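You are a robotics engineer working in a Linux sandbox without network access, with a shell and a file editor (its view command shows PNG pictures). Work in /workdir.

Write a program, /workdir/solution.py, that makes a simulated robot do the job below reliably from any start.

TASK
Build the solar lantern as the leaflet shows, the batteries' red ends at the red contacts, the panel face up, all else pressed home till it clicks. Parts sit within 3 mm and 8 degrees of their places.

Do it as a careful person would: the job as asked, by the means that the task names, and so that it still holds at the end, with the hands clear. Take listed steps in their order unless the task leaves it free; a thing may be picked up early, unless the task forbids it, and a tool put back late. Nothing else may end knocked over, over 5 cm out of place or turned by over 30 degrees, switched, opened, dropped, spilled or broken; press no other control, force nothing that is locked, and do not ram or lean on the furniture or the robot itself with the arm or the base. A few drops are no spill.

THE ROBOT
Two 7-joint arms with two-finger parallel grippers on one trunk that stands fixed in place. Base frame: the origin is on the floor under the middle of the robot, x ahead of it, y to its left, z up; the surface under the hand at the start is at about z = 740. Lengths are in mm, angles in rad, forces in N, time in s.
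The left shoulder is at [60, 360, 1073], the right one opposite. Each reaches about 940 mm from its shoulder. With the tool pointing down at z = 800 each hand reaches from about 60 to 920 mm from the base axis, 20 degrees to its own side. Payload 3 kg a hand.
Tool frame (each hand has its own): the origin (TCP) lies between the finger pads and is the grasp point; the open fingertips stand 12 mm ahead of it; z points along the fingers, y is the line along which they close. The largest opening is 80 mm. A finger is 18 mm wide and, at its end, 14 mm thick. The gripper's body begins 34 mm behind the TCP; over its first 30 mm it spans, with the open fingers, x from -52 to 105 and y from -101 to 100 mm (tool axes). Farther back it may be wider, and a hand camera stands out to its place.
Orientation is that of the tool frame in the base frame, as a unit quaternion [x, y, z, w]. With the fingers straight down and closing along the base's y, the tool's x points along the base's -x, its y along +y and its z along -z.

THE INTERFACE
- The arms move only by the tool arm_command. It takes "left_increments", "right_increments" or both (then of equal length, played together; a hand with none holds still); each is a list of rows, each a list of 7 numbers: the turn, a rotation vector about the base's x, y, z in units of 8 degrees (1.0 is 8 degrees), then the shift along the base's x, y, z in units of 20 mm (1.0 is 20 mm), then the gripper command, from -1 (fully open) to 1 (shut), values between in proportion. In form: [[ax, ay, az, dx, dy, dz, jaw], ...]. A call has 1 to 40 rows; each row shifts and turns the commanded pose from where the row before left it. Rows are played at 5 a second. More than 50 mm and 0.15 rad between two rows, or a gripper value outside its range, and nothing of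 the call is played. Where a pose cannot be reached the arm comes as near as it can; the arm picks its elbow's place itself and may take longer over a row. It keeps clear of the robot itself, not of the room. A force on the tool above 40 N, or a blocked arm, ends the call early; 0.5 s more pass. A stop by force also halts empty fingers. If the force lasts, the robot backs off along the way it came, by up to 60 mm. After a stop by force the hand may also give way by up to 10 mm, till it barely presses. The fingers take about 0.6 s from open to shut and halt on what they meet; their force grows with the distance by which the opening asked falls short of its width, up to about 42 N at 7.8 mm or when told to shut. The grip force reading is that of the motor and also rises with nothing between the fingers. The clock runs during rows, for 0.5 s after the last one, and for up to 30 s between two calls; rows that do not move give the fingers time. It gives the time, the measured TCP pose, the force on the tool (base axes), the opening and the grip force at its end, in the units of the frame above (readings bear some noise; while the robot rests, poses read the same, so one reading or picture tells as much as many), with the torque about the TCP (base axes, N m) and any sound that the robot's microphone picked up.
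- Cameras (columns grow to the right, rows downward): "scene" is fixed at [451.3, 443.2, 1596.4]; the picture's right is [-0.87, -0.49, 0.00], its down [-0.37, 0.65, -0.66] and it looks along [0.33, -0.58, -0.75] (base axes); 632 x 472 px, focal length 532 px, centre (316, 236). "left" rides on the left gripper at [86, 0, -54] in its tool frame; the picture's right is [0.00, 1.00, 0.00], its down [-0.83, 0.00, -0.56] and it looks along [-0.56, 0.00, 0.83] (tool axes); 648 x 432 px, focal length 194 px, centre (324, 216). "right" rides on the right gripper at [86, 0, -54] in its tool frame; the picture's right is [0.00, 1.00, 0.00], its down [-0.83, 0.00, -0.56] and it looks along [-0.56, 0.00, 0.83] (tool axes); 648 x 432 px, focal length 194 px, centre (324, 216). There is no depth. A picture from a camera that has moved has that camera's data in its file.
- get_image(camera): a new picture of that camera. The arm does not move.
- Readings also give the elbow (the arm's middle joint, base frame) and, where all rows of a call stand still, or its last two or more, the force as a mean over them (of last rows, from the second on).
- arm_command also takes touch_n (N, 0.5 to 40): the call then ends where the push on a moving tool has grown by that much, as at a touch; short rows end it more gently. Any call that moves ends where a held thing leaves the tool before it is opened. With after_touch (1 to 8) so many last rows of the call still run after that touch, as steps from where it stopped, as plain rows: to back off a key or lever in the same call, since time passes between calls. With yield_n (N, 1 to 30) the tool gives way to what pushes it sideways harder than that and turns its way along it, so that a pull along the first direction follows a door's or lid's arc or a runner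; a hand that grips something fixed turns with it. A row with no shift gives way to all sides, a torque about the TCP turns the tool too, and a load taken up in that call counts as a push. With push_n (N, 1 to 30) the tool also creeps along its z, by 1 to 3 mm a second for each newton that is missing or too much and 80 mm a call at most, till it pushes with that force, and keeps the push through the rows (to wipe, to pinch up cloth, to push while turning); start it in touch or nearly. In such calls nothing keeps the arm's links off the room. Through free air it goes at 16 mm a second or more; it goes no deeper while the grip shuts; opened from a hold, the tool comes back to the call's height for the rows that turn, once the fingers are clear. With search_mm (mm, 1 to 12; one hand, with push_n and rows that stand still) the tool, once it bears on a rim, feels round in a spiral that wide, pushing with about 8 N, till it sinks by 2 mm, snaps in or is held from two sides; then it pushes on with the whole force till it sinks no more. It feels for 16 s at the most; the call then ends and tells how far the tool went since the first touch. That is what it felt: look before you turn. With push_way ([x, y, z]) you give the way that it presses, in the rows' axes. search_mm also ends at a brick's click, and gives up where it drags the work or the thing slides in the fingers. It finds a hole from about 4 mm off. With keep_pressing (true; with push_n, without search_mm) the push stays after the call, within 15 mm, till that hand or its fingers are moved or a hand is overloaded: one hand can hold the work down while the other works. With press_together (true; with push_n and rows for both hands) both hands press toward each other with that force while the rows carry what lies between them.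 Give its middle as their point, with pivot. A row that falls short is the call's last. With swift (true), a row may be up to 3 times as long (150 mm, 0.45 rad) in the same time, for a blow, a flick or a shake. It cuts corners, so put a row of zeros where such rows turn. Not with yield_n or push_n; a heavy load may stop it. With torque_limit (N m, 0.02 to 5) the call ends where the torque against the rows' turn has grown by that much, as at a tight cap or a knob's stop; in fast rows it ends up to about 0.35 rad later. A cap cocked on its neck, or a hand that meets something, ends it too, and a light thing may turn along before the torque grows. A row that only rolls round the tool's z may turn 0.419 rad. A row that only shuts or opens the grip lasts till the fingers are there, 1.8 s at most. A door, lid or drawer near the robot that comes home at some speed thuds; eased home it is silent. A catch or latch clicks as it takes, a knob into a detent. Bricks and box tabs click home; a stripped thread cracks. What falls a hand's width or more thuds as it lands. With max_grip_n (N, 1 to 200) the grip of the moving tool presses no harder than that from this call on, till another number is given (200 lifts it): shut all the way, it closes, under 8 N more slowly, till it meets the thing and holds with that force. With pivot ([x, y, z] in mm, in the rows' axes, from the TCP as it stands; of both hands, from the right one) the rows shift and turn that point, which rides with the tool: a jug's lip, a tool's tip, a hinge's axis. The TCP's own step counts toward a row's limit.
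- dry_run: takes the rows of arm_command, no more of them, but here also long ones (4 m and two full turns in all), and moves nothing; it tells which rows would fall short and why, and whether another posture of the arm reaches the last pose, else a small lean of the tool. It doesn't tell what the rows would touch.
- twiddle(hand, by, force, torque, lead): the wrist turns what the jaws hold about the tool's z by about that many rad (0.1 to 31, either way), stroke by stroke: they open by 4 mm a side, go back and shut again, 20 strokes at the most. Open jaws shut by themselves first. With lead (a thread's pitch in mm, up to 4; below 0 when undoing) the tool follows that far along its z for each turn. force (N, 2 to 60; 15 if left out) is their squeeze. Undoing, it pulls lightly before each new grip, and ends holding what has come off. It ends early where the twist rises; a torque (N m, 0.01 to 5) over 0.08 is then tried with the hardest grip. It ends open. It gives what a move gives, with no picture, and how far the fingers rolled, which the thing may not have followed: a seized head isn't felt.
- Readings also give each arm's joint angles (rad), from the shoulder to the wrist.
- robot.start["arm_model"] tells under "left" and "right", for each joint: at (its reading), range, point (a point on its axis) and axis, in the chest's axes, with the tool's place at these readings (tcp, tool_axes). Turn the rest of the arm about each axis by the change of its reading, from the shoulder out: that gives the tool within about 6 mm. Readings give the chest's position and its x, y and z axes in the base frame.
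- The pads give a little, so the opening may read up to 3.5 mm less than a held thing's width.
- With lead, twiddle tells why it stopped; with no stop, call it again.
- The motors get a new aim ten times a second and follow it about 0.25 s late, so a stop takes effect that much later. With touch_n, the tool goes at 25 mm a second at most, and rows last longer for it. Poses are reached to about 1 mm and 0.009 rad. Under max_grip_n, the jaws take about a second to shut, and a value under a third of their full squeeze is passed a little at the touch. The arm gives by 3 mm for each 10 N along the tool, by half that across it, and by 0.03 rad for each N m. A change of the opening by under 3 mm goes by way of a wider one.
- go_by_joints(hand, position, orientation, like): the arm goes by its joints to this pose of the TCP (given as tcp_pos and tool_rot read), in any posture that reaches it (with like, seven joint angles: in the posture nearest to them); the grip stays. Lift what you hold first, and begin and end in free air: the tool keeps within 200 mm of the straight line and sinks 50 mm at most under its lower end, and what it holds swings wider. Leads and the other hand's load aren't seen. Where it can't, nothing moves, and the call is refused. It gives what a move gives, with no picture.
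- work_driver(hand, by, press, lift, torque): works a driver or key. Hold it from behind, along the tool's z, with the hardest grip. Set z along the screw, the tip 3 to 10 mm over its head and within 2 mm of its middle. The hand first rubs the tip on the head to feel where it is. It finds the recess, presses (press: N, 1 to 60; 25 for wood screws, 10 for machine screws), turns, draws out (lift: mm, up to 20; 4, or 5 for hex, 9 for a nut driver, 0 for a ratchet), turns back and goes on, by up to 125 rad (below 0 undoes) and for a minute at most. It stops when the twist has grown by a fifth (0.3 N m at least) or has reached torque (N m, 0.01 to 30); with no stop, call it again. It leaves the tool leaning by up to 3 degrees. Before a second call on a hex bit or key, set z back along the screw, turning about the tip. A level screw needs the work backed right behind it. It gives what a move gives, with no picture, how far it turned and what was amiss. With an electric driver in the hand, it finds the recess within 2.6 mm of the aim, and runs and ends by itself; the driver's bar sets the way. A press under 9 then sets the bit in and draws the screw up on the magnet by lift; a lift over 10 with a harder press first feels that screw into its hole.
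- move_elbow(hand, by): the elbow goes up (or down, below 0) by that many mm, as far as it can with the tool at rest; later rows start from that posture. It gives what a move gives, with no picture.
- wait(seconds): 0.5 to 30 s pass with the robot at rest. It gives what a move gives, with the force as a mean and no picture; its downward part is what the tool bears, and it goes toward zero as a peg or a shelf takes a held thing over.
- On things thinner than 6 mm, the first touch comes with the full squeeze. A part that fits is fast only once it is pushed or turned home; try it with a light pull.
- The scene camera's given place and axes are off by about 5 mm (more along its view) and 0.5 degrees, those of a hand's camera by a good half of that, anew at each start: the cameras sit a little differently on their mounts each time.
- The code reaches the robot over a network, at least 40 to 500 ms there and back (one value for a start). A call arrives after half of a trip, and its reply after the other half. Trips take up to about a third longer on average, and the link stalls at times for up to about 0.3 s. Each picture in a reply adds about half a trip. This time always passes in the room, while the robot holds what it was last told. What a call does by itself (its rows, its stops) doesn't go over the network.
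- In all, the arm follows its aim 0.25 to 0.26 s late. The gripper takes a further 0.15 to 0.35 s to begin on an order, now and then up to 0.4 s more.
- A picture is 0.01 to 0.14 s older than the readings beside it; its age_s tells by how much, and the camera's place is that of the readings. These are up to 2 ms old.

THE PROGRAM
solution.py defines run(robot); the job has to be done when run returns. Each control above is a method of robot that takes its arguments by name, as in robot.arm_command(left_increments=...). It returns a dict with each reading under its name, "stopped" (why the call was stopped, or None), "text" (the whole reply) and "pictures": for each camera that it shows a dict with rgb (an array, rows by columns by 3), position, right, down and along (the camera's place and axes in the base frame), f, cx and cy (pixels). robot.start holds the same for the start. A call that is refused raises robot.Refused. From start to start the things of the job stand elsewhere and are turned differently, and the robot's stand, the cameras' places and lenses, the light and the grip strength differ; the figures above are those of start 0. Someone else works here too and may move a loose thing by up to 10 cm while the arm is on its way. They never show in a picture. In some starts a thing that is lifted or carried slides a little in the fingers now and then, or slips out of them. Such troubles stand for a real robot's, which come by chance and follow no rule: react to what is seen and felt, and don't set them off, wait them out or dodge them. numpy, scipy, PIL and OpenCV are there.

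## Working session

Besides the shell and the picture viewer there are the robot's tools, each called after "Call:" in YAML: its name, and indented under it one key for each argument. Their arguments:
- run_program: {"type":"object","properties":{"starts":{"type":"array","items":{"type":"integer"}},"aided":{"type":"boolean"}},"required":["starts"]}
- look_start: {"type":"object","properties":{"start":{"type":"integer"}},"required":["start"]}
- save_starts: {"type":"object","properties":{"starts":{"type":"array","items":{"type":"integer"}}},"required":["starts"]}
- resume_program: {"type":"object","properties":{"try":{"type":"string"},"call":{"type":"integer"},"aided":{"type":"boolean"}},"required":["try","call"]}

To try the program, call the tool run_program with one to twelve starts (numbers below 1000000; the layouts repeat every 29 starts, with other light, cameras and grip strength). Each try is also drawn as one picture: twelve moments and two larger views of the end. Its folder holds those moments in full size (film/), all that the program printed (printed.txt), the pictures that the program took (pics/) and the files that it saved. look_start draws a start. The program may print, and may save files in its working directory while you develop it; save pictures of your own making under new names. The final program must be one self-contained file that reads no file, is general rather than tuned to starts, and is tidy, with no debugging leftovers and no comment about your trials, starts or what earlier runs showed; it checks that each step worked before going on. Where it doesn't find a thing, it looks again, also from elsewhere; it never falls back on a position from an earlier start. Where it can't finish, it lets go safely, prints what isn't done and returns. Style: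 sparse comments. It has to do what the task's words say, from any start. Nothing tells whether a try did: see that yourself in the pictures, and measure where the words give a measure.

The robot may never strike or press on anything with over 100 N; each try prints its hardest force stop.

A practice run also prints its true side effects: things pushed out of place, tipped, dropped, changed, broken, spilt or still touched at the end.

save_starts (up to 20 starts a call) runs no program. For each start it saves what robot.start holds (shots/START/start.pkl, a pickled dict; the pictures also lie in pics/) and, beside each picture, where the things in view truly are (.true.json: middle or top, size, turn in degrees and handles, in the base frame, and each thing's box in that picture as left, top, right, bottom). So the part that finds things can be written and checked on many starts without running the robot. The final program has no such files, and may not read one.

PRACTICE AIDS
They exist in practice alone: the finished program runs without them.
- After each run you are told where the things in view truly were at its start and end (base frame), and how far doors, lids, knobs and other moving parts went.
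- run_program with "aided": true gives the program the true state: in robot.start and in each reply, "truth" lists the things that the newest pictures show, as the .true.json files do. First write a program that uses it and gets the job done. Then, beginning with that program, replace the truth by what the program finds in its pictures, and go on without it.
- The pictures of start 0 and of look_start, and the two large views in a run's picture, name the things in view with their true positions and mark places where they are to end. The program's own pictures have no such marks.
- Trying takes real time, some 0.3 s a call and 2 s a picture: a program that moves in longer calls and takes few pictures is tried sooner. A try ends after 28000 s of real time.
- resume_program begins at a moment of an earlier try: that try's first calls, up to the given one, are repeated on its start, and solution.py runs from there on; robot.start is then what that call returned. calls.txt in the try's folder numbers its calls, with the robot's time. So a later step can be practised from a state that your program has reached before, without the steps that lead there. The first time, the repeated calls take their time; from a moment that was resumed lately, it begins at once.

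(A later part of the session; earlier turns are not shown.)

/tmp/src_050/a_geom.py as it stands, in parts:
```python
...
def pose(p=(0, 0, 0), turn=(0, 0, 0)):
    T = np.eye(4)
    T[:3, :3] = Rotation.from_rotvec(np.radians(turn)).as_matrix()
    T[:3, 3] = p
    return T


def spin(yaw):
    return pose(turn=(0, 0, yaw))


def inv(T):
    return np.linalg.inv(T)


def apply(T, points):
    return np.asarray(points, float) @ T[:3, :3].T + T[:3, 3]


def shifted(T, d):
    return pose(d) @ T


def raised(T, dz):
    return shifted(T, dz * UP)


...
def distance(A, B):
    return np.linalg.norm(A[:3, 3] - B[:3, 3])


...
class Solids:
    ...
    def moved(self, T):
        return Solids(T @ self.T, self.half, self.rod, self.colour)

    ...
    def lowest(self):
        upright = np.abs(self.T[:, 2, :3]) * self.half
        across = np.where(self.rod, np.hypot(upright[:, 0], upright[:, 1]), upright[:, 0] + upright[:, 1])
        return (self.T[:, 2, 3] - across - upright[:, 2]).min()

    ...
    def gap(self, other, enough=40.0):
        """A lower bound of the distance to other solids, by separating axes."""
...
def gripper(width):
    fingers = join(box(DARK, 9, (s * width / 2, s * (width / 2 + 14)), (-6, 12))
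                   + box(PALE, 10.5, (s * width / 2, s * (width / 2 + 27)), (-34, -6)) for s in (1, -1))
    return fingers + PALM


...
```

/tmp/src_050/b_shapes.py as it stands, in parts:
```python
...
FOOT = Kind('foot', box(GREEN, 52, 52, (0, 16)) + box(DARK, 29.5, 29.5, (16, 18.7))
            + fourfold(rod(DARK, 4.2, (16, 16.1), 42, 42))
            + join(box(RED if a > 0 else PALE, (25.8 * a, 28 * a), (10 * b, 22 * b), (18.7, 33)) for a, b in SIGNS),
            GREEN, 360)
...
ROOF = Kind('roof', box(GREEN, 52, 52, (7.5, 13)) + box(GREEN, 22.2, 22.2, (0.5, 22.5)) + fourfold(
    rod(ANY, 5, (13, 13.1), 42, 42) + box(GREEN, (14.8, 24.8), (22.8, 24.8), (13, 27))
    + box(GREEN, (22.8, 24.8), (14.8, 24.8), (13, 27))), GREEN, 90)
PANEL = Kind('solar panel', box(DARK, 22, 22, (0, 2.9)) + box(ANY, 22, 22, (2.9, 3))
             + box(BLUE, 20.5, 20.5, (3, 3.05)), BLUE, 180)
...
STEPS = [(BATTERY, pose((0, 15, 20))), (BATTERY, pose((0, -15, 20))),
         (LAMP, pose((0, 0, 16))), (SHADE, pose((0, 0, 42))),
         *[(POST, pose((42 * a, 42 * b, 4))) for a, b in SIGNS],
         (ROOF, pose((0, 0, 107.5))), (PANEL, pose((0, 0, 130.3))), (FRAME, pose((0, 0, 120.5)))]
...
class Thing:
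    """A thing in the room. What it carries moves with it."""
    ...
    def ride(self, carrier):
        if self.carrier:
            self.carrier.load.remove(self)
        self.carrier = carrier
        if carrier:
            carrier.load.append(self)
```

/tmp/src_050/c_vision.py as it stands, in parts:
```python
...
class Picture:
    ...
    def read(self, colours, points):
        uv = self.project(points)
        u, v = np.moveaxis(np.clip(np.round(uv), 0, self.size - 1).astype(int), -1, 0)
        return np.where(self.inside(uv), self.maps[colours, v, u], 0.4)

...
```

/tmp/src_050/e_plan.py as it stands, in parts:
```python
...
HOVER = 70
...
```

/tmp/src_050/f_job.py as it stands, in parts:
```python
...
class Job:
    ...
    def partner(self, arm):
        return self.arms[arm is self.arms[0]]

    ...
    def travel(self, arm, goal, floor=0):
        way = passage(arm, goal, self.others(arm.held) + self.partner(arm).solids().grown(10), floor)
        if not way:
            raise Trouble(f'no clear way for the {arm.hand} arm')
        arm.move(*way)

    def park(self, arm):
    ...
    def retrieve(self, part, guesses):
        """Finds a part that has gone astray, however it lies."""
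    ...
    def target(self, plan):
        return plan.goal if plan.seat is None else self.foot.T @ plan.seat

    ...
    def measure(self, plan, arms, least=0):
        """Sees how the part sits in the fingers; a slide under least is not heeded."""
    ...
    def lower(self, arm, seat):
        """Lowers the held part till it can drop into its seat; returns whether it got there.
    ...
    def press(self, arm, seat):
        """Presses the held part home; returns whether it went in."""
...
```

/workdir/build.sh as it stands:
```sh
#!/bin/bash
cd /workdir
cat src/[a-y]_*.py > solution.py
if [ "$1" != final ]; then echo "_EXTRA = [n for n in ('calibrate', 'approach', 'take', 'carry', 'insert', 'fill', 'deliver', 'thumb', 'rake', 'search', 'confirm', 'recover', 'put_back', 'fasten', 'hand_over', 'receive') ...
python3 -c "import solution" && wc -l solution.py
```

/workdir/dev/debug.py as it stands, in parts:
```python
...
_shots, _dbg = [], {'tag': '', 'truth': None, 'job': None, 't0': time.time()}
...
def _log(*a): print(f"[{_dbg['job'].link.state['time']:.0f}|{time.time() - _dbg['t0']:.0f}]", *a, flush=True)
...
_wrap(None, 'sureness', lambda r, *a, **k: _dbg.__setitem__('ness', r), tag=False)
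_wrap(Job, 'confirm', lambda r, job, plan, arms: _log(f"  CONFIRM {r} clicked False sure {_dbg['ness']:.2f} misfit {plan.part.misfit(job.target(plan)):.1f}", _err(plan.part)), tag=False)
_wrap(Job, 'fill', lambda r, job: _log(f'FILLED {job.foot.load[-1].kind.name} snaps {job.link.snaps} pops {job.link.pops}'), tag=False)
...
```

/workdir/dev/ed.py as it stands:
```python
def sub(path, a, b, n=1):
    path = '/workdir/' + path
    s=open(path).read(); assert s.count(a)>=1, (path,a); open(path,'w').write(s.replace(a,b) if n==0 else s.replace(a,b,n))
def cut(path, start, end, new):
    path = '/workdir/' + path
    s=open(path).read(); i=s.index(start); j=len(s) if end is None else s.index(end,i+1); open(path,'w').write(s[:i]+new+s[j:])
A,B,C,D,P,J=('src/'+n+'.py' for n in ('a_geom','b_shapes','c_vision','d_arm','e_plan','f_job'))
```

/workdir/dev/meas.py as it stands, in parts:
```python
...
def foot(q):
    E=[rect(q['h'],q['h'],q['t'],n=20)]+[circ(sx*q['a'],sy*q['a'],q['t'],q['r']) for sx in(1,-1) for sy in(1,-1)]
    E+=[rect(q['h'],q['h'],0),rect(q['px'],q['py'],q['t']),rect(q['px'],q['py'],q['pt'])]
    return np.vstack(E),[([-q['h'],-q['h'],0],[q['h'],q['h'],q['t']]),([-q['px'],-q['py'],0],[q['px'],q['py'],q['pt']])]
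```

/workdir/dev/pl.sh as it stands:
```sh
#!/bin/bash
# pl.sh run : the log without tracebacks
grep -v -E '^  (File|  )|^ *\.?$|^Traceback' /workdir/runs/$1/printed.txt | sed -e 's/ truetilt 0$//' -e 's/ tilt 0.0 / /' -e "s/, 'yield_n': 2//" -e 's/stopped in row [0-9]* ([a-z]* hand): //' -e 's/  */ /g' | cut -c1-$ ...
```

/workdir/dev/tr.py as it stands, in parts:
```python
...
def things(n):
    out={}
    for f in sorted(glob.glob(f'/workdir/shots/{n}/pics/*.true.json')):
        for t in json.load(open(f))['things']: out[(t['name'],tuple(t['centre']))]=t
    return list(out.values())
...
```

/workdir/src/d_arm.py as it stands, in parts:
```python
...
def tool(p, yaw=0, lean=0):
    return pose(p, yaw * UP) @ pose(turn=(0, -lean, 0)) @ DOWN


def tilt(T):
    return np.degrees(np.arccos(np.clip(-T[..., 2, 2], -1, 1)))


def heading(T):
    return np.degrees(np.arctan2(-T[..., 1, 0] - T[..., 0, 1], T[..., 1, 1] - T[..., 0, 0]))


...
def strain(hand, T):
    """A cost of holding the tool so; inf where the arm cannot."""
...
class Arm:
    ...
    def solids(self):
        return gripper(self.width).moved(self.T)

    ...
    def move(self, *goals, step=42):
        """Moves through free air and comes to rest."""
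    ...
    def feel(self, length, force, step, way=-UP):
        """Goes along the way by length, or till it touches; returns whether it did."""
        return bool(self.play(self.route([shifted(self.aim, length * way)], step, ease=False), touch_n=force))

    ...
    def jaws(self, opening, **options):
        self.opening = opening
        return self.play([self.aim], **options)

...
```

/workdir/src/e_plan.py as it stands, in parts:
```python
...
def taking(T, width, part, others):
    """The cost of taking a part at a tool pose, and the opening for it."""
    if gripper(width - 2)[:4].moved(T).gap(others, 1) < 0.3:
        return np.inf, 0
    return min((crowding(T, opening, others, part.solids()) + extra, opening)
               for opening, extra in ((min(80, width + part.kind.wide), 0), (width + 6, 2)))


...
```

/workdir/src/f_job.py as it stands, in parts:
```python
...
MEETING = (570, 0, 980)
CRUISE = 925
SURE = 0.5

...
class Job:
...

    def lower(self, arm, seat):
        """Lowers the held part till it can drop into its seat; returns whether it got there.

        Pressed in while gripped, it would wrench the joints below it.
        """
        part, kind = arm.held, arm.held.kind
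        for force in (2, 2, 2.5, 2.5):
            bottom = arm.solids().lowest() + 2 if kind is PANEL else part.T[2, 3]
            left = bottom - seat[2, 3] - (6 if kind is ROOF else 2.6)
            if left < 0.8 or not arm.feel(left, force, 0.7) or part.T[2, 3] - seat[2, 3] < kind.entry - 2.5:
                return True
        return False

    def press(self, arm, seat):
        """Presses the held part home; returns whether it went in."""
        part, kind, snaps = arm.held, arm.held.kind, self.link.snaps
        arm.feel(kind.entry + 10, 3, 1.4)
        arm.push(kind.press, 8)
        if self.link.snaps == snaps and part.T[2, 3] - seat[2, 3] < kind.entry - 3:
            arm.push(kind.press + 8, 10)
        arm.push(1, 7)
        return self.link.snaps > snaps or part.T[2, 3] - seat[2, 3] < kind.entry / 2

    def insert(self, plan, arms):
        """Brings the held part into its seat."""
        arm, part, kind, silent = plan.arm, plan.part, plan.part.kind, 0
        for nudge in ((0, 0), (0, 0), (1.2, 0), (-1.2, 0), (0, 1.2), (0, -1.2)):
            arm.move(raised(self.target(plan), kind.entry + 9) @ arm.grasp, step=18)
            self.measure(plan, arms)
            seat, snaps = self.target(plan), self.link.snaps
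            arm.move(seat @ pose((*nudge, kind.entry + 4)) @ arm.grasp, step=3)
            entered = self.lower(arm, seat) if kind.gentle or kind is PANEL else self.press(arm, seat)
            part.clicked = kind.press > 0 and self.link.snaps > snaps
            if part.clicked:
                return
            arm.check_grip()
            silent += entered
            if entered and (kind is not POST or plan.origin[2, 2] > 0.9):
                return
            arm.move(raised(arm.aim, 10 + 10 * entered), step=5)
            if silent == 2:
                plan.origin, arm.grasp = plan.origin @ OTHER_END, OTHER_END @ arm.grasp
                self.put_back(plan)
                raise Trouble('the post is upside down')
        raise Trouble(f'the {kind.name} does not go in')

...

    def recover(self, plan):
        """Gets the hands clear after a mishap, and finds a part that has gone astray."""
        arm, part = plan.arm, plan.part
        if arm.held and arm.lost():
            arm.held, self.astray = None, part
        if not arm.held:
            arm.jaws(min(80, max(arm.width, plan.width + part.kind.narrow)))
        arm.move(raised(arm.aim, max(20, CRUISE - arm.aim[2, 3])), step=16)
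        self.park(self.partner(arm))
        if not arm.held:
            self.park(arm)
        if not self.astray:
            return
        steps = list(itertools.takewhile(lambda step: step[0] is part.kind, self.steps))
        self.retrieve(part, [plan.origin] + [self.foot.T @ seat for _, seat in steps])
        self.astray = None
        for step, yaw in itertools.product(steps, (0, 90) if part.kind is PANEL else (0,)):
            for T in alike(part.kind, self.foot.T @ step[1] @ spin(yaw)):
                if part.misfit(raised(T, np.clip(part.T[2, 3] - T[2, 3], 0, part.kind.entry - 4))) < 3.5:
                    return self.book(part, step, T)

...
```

View /tmp/v.png

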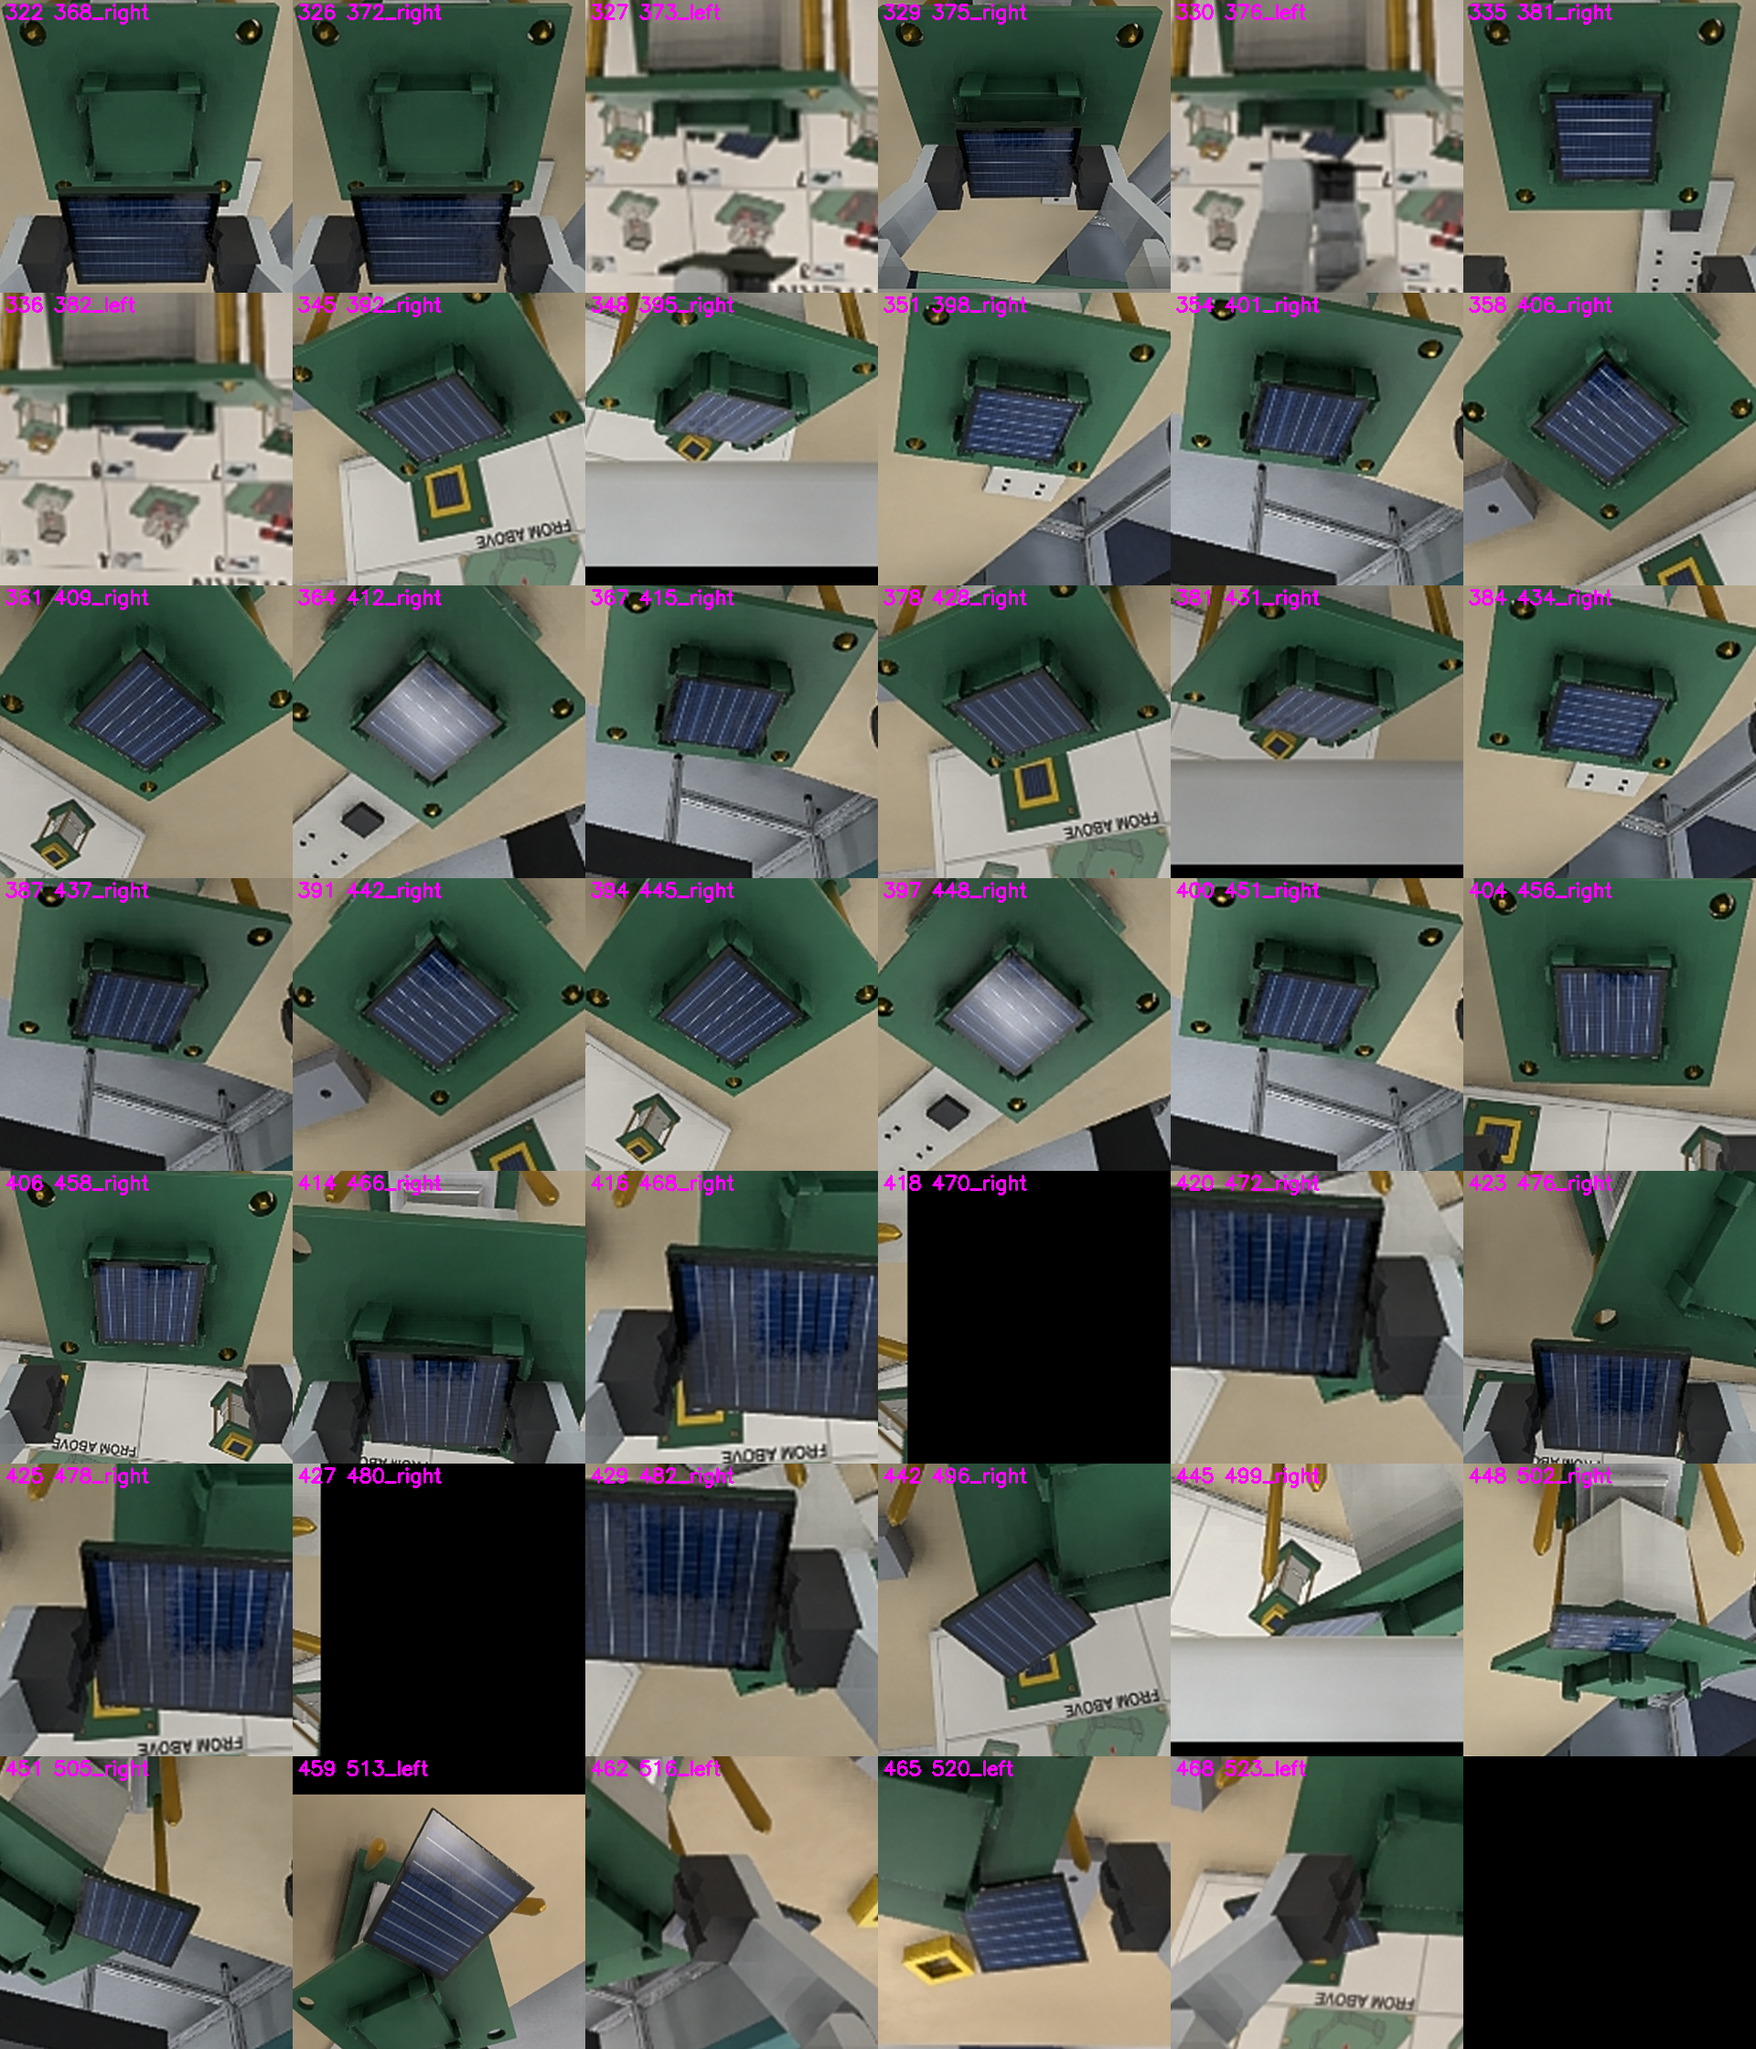

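```bash
cd /workdir && grep -h -H "CONFIRM.*solar panel" runs/0[234]*/printed.txt | sed -e 's/runs.//' -e 's/.printed.txt:[^ ]* *CONFIRM//' -e 's/clicked False//' -e 's/solar panel at [^]]*]//' | awk '{print}' | sort -k6,6 -n -r | awk 'NR<=32' | cut -c1-140; grep -h "CONFIRM.*solar panel" runs/0[234]*/printed.txt | wc -l;  grep -h "CONFIRM.*solar panel" runs/0[234]*/printed.txt | grep -o "truetilt.*" | sort | uniq -c
```

```text
027_start2 False  sure 0.37 misfit 5.0  yaw -89.0 tilt 4.3 ERR [13.9  2.7 -1.5] yaw 0.0 truetilt 8
041_start69 True  sure 0.38 misfit 3.8  yaw -73.4 tilt 5.2
040_start14 True  sure 0.53 misfit 3.8  yaw -62.3 tilt 3.8 ERR [ 1.5 -0.8  1.4] yaw -1.3 truetilt 0
036_start49 True  sure 0.65 misfit 3.7  yaw -90.8 tilt 1.8
028_start15 True  sure 0.46 misfit 3.7  yaw -86.5 tilt 6.4 ERR [-0.2  0.9  0.7] yaw -0.5 truetilt 0
046_start10 True  sure 0.59 misfit 3.6  yaw -95.2 tilt 2.7 ERR [-1.2 -1.6 -1. ] yaw -0.2 truetilt 0
034_start38 True  sure 0.58 misfit 3.6  yaw -106.5 tilt 4.0
036_start44 True  sure 0.56 misfit 3.5  yaw -88.6 tilt 5.9
035_start24 True  sure 0.49 misfit 3.5  yaw 106.0 tilt 3.7 ERR [-0.4  1.4  1.2] yaw -1.0 truetilt 0
034_start36 True  sure 0.57 misfit 3.3  yaw -93.2 tilt 1.4
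046_start2 True  sure 0.59 misfit 3.2  yaw 94.4 tilt 4.9 ERR [-0.1 -1.2  0.5] yaw -1.6 truetilt 0
041_start61 True  sure 0.43 misfit 3.2  yaw -96.8 tilt 3.4
040_start19 True  sure 0.55 misfit 3.2  yaw -86.8 tilt 2.1 ERR [-1.9 -0.2  1.2] yaw -1.8 truetilt 0
035_start3 True  sure 0.59 misfit 3.2  yaw 82.6 tilt 2.9 ERR [-0.9 -0.3  1.2] yaw -0.4 truetilt 0
034_start24 True  sure 0.47 misfit 3.1  yaw -78.5 tilt 2.3
047_start10 True  sure 0.46 misfit 3.0  yaw 85.9 tilt 4.0 ERR [-1.1  1.4  0.5] yaw -0.1 truetilt 0
038_start53 True  sure 0.49 misfit 3.0  yaw -71.9 tilt 3.3
034_start37 True  sure 0.39 misfit 3.0  yaw -91.1 tilt 3.1
028_start7 True  sure 0.67 misfit 3.0  yaw -93.4 tilt 3.3 ERR [-0.   0.7  0.9] yaw -1.4 truetilt 0
027_start13 False  sure 0.44 misfit 2.9  yaw -104.8 tilt 0.8 ERR [ 1.9 11.  -0.4] yaw 0.2 truetilt 7
042_start27 True  sure 0.55 misfit 2.8  yaw -84.2 tilt 2.7 ERR [1.2 1.  1. ] yaw -1.2 truetilt 0
041_start68 True  sure 0.43 misfit 2.8  yaw -96.6 tilt 2.2
030_start26 True  sure 0.47 misfit 2.8  yaw -101.8 tilt 3.0
039_start22 True  sure 0.60 misfit 2.7  yaw -111.2 tilt 2.5 ERR [ 1.2 -0.5  0.5] yaw -0.2 truetilt 0
034_start34 True  sure 0.47 misfit 2.7  yaw -100.5 tilt 3.2
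027_start11 True  sure 0.54 misfit 2.7  yaw -74.9 tilt 2.6 ERR [ 0.9 -2.1 -1.1] yaw 0.1 truetilt 0
036_start41 True  sure 0.61 misfit 2.6  yaw -109.6 tilt 3.4
036_start40 True  sure 0.47 misfit 2.6  yaw -75.4 tilt 3.4
041_start67 True  sure 0.57 misfit 2.5  yaw -106.9 tilt 2.4
041_start62 True  sure 0.49 misfit 2.5  yaw -95.4 tilt 1.4
038_start59 True  sure 0.57 misfit 2.5  yaw -100.7 tilt 2.6
038_start56 True  sure 0.58 misfit 2.5  yaw -85.9 tilt 0.8
77
     30 truetilt 0
      1 truetilt 7
      1 truetilt 8
```

```bash
cd /workdir && cat > /tmp/x.py <<'EOF'

def _tr(job, hand='left'):
    T = job.link.robot.get_image(camera=hand)['truth']
    return [(t['name'][-5:], t['centre'], t['yaw'], t['tilt']) for t in T if t['name'][-4:] in ('foot', 'roof', 'anel')]
def _exp(job):
    arm = job.arms[1]; arm.opening = 0; T0 = arm.T
    _log(T0[:3, 3], heading(T0), tilt(T0), arm.width, _tr(job, 'right'))
    for dx in (0, -1, -2, -3, -4, -5, 1, 2, 3):
        G = T0 @ pose((dx, 0, 0))
        arm.move(G, step=3); arm.move(raised(G, -5), step=3)
        a = (inv(T0) @ arm.T)[:3, 3]
        t = arm.feel(7.7, 2, 0.7)
        _log('DX', dx, a, (inv(T0) @ arm.T)[:3, 3], t, _tr(job, 'right'))
        arm.move(raised(G, 0), step=5)
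    job.steps = []
Job.survey = _exp
Job.withdraw = lambda job: None
EOF
./build.sh /tmp/x.py
```

```text
2001 solution.py
```

Call:
resume_program:
  try: "050_start82"
  call: 330
  aided: true

```text
start 82: the program ran to its end; ended at 622 s after 46 calls; force stops 0; side effects: sl panel is still touched; picture: runs/051_start82/film.png
truly, at the start (base frame, mm): lantern foot middle [736.0, -105.0, 756.0], turned -73.0 degrees; lantern solar panel middle [621.0, 34.0, 756.0], turned -76.0 degrees; red-ended battery middle [596.0, 135.0, 753.0], turned 14.0 degrees; red-ended battery middle [607.0, 91.0, 753.0], turned 14.0 degrees; lamp unit middle [823.0, 39.0, 774.0], turned -108.0 degrees; opal shade middle [800.0, 151.0, 776.0], turned -86.0 degrees; corner post middle [811.0, -256.0, 804.0], turned -96.0 degrees; corner post middle [808.0, -295.0, 804.0], turned -96.0 degrees; corner post middle [804.0, -335.0, 804.0], turned -96.0 degrees; corner post middle [800.0, -375.0, 804.0], turned -96.0 degrees; lantern roof middle [630.0, -273.0, 754.0], turned -55.0 degrees; panel frame middle [699.0, -429.0, 748.0], turned -61.0 degrees; parts rest middle [611.0, 77.0, 747.0], turned -76.0 degrees
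truly, at the end (base frame, mm): lantern foot middle [737.0, -104.0, 756.0], turned -74.0 degrees; lantern solar panel middle [738.0, -106.0, 886.0], turned -74.0 degrees; lamp unit middle [737.0, -104.0, 790.0], turned -164.0 degrees; opal shade middle [737.0, -104.0, 818.0], turned -74.0 degrees; corner post middle [685.0, -75.0, 803.0], turned -74.0 degrees; corner post middle [765.0, -52.0, 803.0], turned -89.0 degrees; corner post middle [708.0, -156.0, 803.0], turned -73.0 degrees; corner post middle [789.0, -133.0, 803.0], turned -74.0 degrees; lantern roof middle [737.0, -104.0, 861.0], turned -74.0 degrees; panel frame middle [699.0, -429.0, 748.0], turned -61.0 degrees; parts rest middle [611.0, 77.0, 747.0], turned -76.0 degrees; post holder middle [806.0, -315.0, 752.0], turned -96.0 degrees; leaflet middle [1012.0, -42.0, 873.0], turned -82.0 degrees
                                                                                                                                                                                                                                                                                                                                                                                                                                                                                                                                                                                                                                                                                                                                                                                                                                                                                                                                                                                                                                                                                                                                                                                                                                                                                                                                                                                                                                                                                                                                                                                 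                                                                                                                                                                                                                                                                                                                                                                                                                                                                                                                                                                                                                                                                                                                                                                                                                                                                                                                                                                                                                 .
```

```bash
cd /workdir && ./build.sh final; dev/pl.sh 051_start82 250
```

```text
1887 solution.py
[561|427] [ 736.6 -103.9 894.2] 106.26020470831197 0.11459152083185899 42.8 [(' foot', [737.0, -104.0, 756.0], -74.0, 0), ('panel', [736.0, -102.0, 886.0], -74.0, 1), (' roof', [737.0, -104.0, 861.0], -74.0, 0)]
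[563|433] #4 r {'touch_n': 2} at [737.2, -104.9, 882.7] F [-0.5, -0.4, 1.0] w 42.8 
[566|434] DX 0 [-0. 0.1 5.4] [ 1.1 -0.3 11.5] False [(' foot', [737.0, -104.0, 756.0], -74.0, 0), ('panel', [737.0, -103.0, 874.0], -74.0, 1), (' roof', [737.0, -104.0, 861.0], -74.0, 0)]
[570|440] #9 r {'touch_n': 2} at [736.6, -103.2, 885.0] F [-0.1, -0.6, 0.7] w 42.8 touch; 
[573|441] DX -1 [-0.2 -0.1 4.2] [-0.7 -0.2 9.2] True [(' foot', [737.0, -104.0, 756.0], -74.0, 0), ('panel', [736.0, -102.0, 876.0], -74.0, 1), (' roof', [737.0, -104.0, 861.0], -74.0, 0)]
[576|448] #14 r {'touch_n': 2} at [736.3, -101.9, 885.1] F [-0.4, -0.3, 1.1] w 42.8 touch;
[579|449] DX -2 [-2. -0.2 4.3] [-2. -0.3 9.1] True [(' foot', [737.0, -104.0, 756.0], -74.0, 0), ('panel', [736.0, -100.0, 876.0], -74.0, 1), (' roof', [737.0, -104.0, 861.0], -74.0, 0)]
[583|455] #19 r {'touch_n': 2} at [735.5, -100.9, 884.8] F [-0.1, 0.0, 1.0] w 42.8 touch; 
[585|456] DX -3 [-3.3 0.2 6.1] [-3.2 0.2 9.4] True [(' foot', [737.0, -104.0, 756.0], -74.0, 0), ('panel', [735.0, -99.0, 876.0], -74.0, 1), (' roof', [737.0, -104.0, 861.0], -74.0, 0)]
[589|461] #24 r {'touch_n': 2} at [735.2, -100.8, 885.1] F [0.6, -0.6, 0.0] w 42.8 touch; 
[591|462] DX -4 [-4.2 0. 5.7] [-3.4 0.5 9.1] True [(' foot', [737.0, -104.0, 756.0], -74.0, 0), ('panel', [735.0, -99.0, 876.0], -74.0, 1), (' roof', [737.0, -104.0, 861.0], -74.0, 0)]
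[595|469] #29 r {'touch_n': 2} at [735.5, -98.6, 884.8] F [0.5, 0.2, 0.5] w 42.8 touch;
[598|470] DX -5 [-5. -0.5 4.7] [-5.4 -0.4 9.4] True [(' foot', [737.0, -104.0, 756.0], -74.0, 0), ('panel', [735.0, -97.0, 876.0], -74.0, 1), (' roof', [737.0, -104.0, 861.0], -74.0, 0)]
[602|479] #34 r {'touch_n': 2} at [737.5, -105.1, 882.4] F [0.2, 0.4, 0.4] w 42.8 touch;
[605|480] DX 1 [ 1.1 -0.4 5.7] [ 1.4 -0.5 11.8] True [(' foot', [737.0, -104.0, 756.0], -74.0, 0), ('panel', [737.0, -104.0, 874.0], -74.0, 1), (' roof', [737.0, -104.0, 861.0], -74.0, 0)]
[609|487] #39 r {'touch_n': 2} at [736.8, -105.1, 882.7] F [-0.2, 0.0, -0.5] w 42.8 touch;
[612|488] DX 2 [1.1 0.3 5.3] [ 1.2 0.1 11.5] True [(' foot', [737.0, -104.0, 756.0], -74.0, 0), ('panel', [736.0, -104.0, 874.0], -74.0, 1), (' roof', [737.0, -104.0, 861.0], -74.0, 0)]
[616|496] #44 r {'touch_n': 2} at [736.9, -106.2, 883.0] F [0.2, 0.4, 0.3] w 42.8 pop, pop touch;
a joint popped open; it will be pressed home again
[620|497] DX 3 [2.6 0.3 4.7] [ 2.3 0.3 11.2] True [(' foot', [737.0, -104.0, 756.0], -74.0, 0), ('panel', [737.0, -105.0, 874.0], -74.0, 1), (' roof', [737.0, -104.0, 861.0], -74.0, 0)]
[622|499] END pictures 0 calls 46
```

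```bash
cd /workdir && export OMP_NUM_THREADS=1 && cat > /tmp/e.py <<'EOF'
exec(open('/workdir/dev/ed.py').read())
sub(P,'''    if gripper(width - 2)[:4].moved(T).gap(others, 1) < 0.3:
        return np.inf, 0
''','''    def clear(opening, dz):
        return gripper(opening)[:4].moved(raised(T, dz)).gap(others, 1) >= 0.3

    if not clear(width - 2, 0) or clear(width + 6, -2) and not clear(width - 2, -2):
        return np.inf, 0  # the jaws might catch something else with it
''')
cut(J,'    def lower(self, arm, seat):','    def press(self, arm, seat):','''    def lower(self, arm, seat):
        """Lowers the held part till it can drop into its seat; returns whether it got there.

        Pressed in while gripped, it would wrench the joints below it.
        """
        part, kind = arm.held, arm.held.kind
        for force in (2, 2, 2.5, 2.5):
            left = part.T[2, 3] - seat[2, 3] - (6 if kind is ROOF else 2.6)
            if left < 0.8 or not arm.feel(left, force, 0.7) or part.T[2, 3] - seat[2, 3] < kind.entry - 2.5:
                return True
        return False

    def nest(self, arm, seat):
        """Lowers the held panel; returns whether the fingertips got lower than they can with it on the nest's rim."""
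        for _ in range(3):
            arm.feel(arm.solids().lowest() - seat[2, 3] - 0.3, 2, 0.7)
            if arm.solids().lowest() - seat[2, 3] < 1.3:
                return True
        return False

''')
sub(J,'''        for nudge in ((0, 0), (0, 0), (1.2, 0), (-1.2, 0), (0, 1.2), (0, -1.2)):
            arm.move(raised(self.target(plan), kind.entry + 9) @ arm.grasp, step=18)
            self.measure(plan, arms)
            seat, snaps = self.target(plan), self.link.snaps
            arm.move(seat @ pose((*nudge, kind.entry + 4)) @ arm.grasp, step=3)
            entered = self.lower(arm, seat) if kind.gentle or kind is PANEL else self.press(arm, seat)
''','''        enter = self.nest if kind is PANEL else self.lower if kind.gentle else self.press
        for nudge in PANEL_NUDGES if kind is PANEL else NUDGES:
            arm.move(raised(self.target(plan), kind.entry + 9) @ arm.grasp, step=18)
            self.measure(plan, arms, least=3.5 if kind is PANEL else 0)
            seat, snaps = self.target(plan), self.link.snaps
            arm.move(shifted(seat, apply(spin(heading(arm.aim)), (*nudge, kind.entry + 4))) @ arm.grasp, step=3)
            entered = enter(arm, seat)
''')
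sub(J,'''CRUISE = 925
''','''NUDGES = [(0, 0), (0, 0), (1.2, 0), (-1.2, 0), (0, 1.2), (0, -1.2)]
PANEL_NUDGES = [(x, 0) for x in (0, 1.8, -1.8, 0, 3.6, -3.6)]
CRUISE = 925
''')
sub(J,'''    def recover(self, plan):
''','''    def square_up(self, seat):
        """Shuts the jaws lightly round the panel's nest both ways, so that a panel on its rim drops in."""
        for yaws in ((0, 180), (90, 270)):
            poses = [seat @ tool((0, 0, 9.5), yaw, lean) for yaw in yaws for lean in (0, 15, -15)]
            arm, T = min(itertools.product(self.arms, poses), key=lambda pair: strain(pair[0].hand, pair[1]))
            self.park(self.partner(arm))
            arm.opening = 80
            self.travel(arm, raised(T, 40))
            arm.feel(40, 4, 3)
            arm.jaws(0, max_grip_n=3)
            arm.jaws(60, max_grip_n=200)
            arm.move(raised(arm.aim, HOVER), step=16)

    def recover(self, plan):
''')
sub(J,'''        self.retrieve(part, [plan.origin] + [self.foot.T @ seat for _, seat in steps])
        self.astray = None
''','''        seats = [self.foot.T @ seat for _, seat in steps]
        self.retrieve(part, [plan.origin] + seats)
        if part.kind is PANEL and part.T[2, 2] > 0.9 and any(distance(part.T, seat) < 18 for seat in seats):
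            self.square_up(seats[0])
            self.retrieve(part, seats)
        self.astray, play = None, 5 if part.kind is PANEL else 3.5
''')
sub(J,'''part.kind.entry - 4))) < 3.5:''','''part.kind.entry - 4))) < play:''')
EOF
python3 /tmp/e.py; awk 'length>120' src/*.py
cat > dev/x_sq.py <<'EOF'

def _tr(job, hand='left'):
    T = job.link.robot.get_image(camera=hand)['truth']
    return [(t['name'][-5:], t['centre'], t['yaw'], t['tilt']) for t in T if t['name'][-4:] in ('foot', 'roof', 'anel')]
def _exp(job):
    arm = job.arms[1]; arm.opening = 0; T0 = arm.T
    job.foot = Thing(FOOT, pose((737, -104, 740), (0, 0, -74))); job.things = [job.foot]
    for k, s in STEPS[:-2]:
        job.things.append(Thing(k, job.foot.T @ s)); job.things[-1].ride(job.foot)
    seat = job.foot.T @ STEPS[-2][1]
    for dx, dy, yaw in _OFF:
        arm.move(T0 @ pose((dx + 1.3, dy, 0), (0, 0, yaw)), step=3); arm.move(raised(arm.aim, -5), step=3)
        _log('NEST', dx, dy, yaw, job.nest(arm, seat), arm.solids().lowest() - seat[2, 3])
        if (dx, dy, yaw) != _OFF[-1]: arm.move(raised(arm.aim, 10), step=5)
    arm.jaws(52); arm.move(raised(arm.aim, 70), step=16)
    _log('BEFORE', _tr(job, 'right'))
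    job.square_up(shifted(seat, _ERR))
    _log('AFTER', _tr(job, 'right'), _tr(job, 'left'))
    job.steps = []
Job.survey = _exp
Job.withdraw = lambda job: None
_jw = Arm.jaws
def _jw2(arm, opening, **k):
    r = _jw(arm, opening, **k)
    if opening == 60: _log('   ', _tr(_dbg['job'], arm.hand))
    return r
Arm.jaws = _jw2
EOF
(cat dev/x_sq.py; echo "_OFF, _ERR = [(0,0,0),(2,0,0),(-2,0,0),(0,0,0),(0,2,0),(0,0,0),(-3,0,0)], (0.7,-0.5,0)") > /tmp/x.py; ./build.sh /tmp/x.py
```

```text
2042 solution.py
```

```bash
cd /workdir; ls; ls runs | tail -5; wc -l src/*.py; cat build.sh; cat dev/x_sq.py
```

```text
build.sh
dev
pics
runs
shots
solution.py
src
start0
050_start81
050_start82
050_start83
050_start84
051_start82
  183 src/a_geom.py
  120 src/b_shapes.py
  477 src/c_vision.py
  184 src/d_arm.py
  229 src/e_plan.py
  724 src/f_job.py
 1917 total
#!/bin/bash
cd /workdir
cat src/[a-y]_*.py > solution.py
if [ "$1" != final ]; then echo "_EXTRA = [n for n in ('calibrate', 'approach', 'take', 'carry', 'insert', 'fill', 'deliver', 'thumb', 'rake', 'search', 'confirm', 'recover', 'put_back', 'fasten', 'hand_over', 'receive') if hasattr(Job, n)]" >> solution.py; cat dev/debug.py >> solution.py; [ -n "$1" ] && cat "$1" >> solution.py; fi
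python3 -c "import solution" && wc -l solution.py

def _tr(job, hand='left'):
    T = job.link.robot.get_image(camera=hand)['truth']
    return [(t['name'][-5:], t['centre'], t['yaw'], t['tilt']) for t in T if t['name'][-4:] in ('foot', 'roof', 'anel')]
def _exp(job):
    arm = job.arms[1]; arm.opening = 0; T0 = arm.T
    job.foot = Thing(FOOT, pose((737, -104, 740), (0, 0, -74))); job.things = [job.foot]
    for k, s in STEPS[:-2]:
        job.things.append(Thing(k, job.foot.T @ s)); job.things[-1].ride(job.foot)
    seat = job.foot.T @ STEPS[-2][1]
    for dx, dy, yaw in _OFF:
        arm.move(T0 @ pose((dx + 1.3, dy, 0), (0, 0, yaw)), step=3); arm.move(raised(arm.aim, -5), step=3)
        _log('NEST', dx, dy, yaw, job.nest(arm, seat), arm.solids().lowest() - seat[2, 3])
        if (dx, dy, yaw) != _OFF[-1]: arm.move(raised(arm.aim, 10), step=5)
    arm.jaws(52); arm.move(raised(arm.aim, 70), step=16)
    _log('BEFORE', _tr(job, 'right'))
    job.square_up(shifted(seat, _ERR))
    _log('AFTER', _tr(job, 'right'), _tr(job, 'left'))
    job.steps = []
Job.survey = _exp
Job.withdraw = lambda job: None
_jw = Arm.jaws
def _jw2(arm, opening, **k):
    r = _jw(arm, opening, **k)
    if opening == 60: _log('   ', _tr(_dbg['job'], arm.hand))
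    return r
Arm.jaws = _jw2
```

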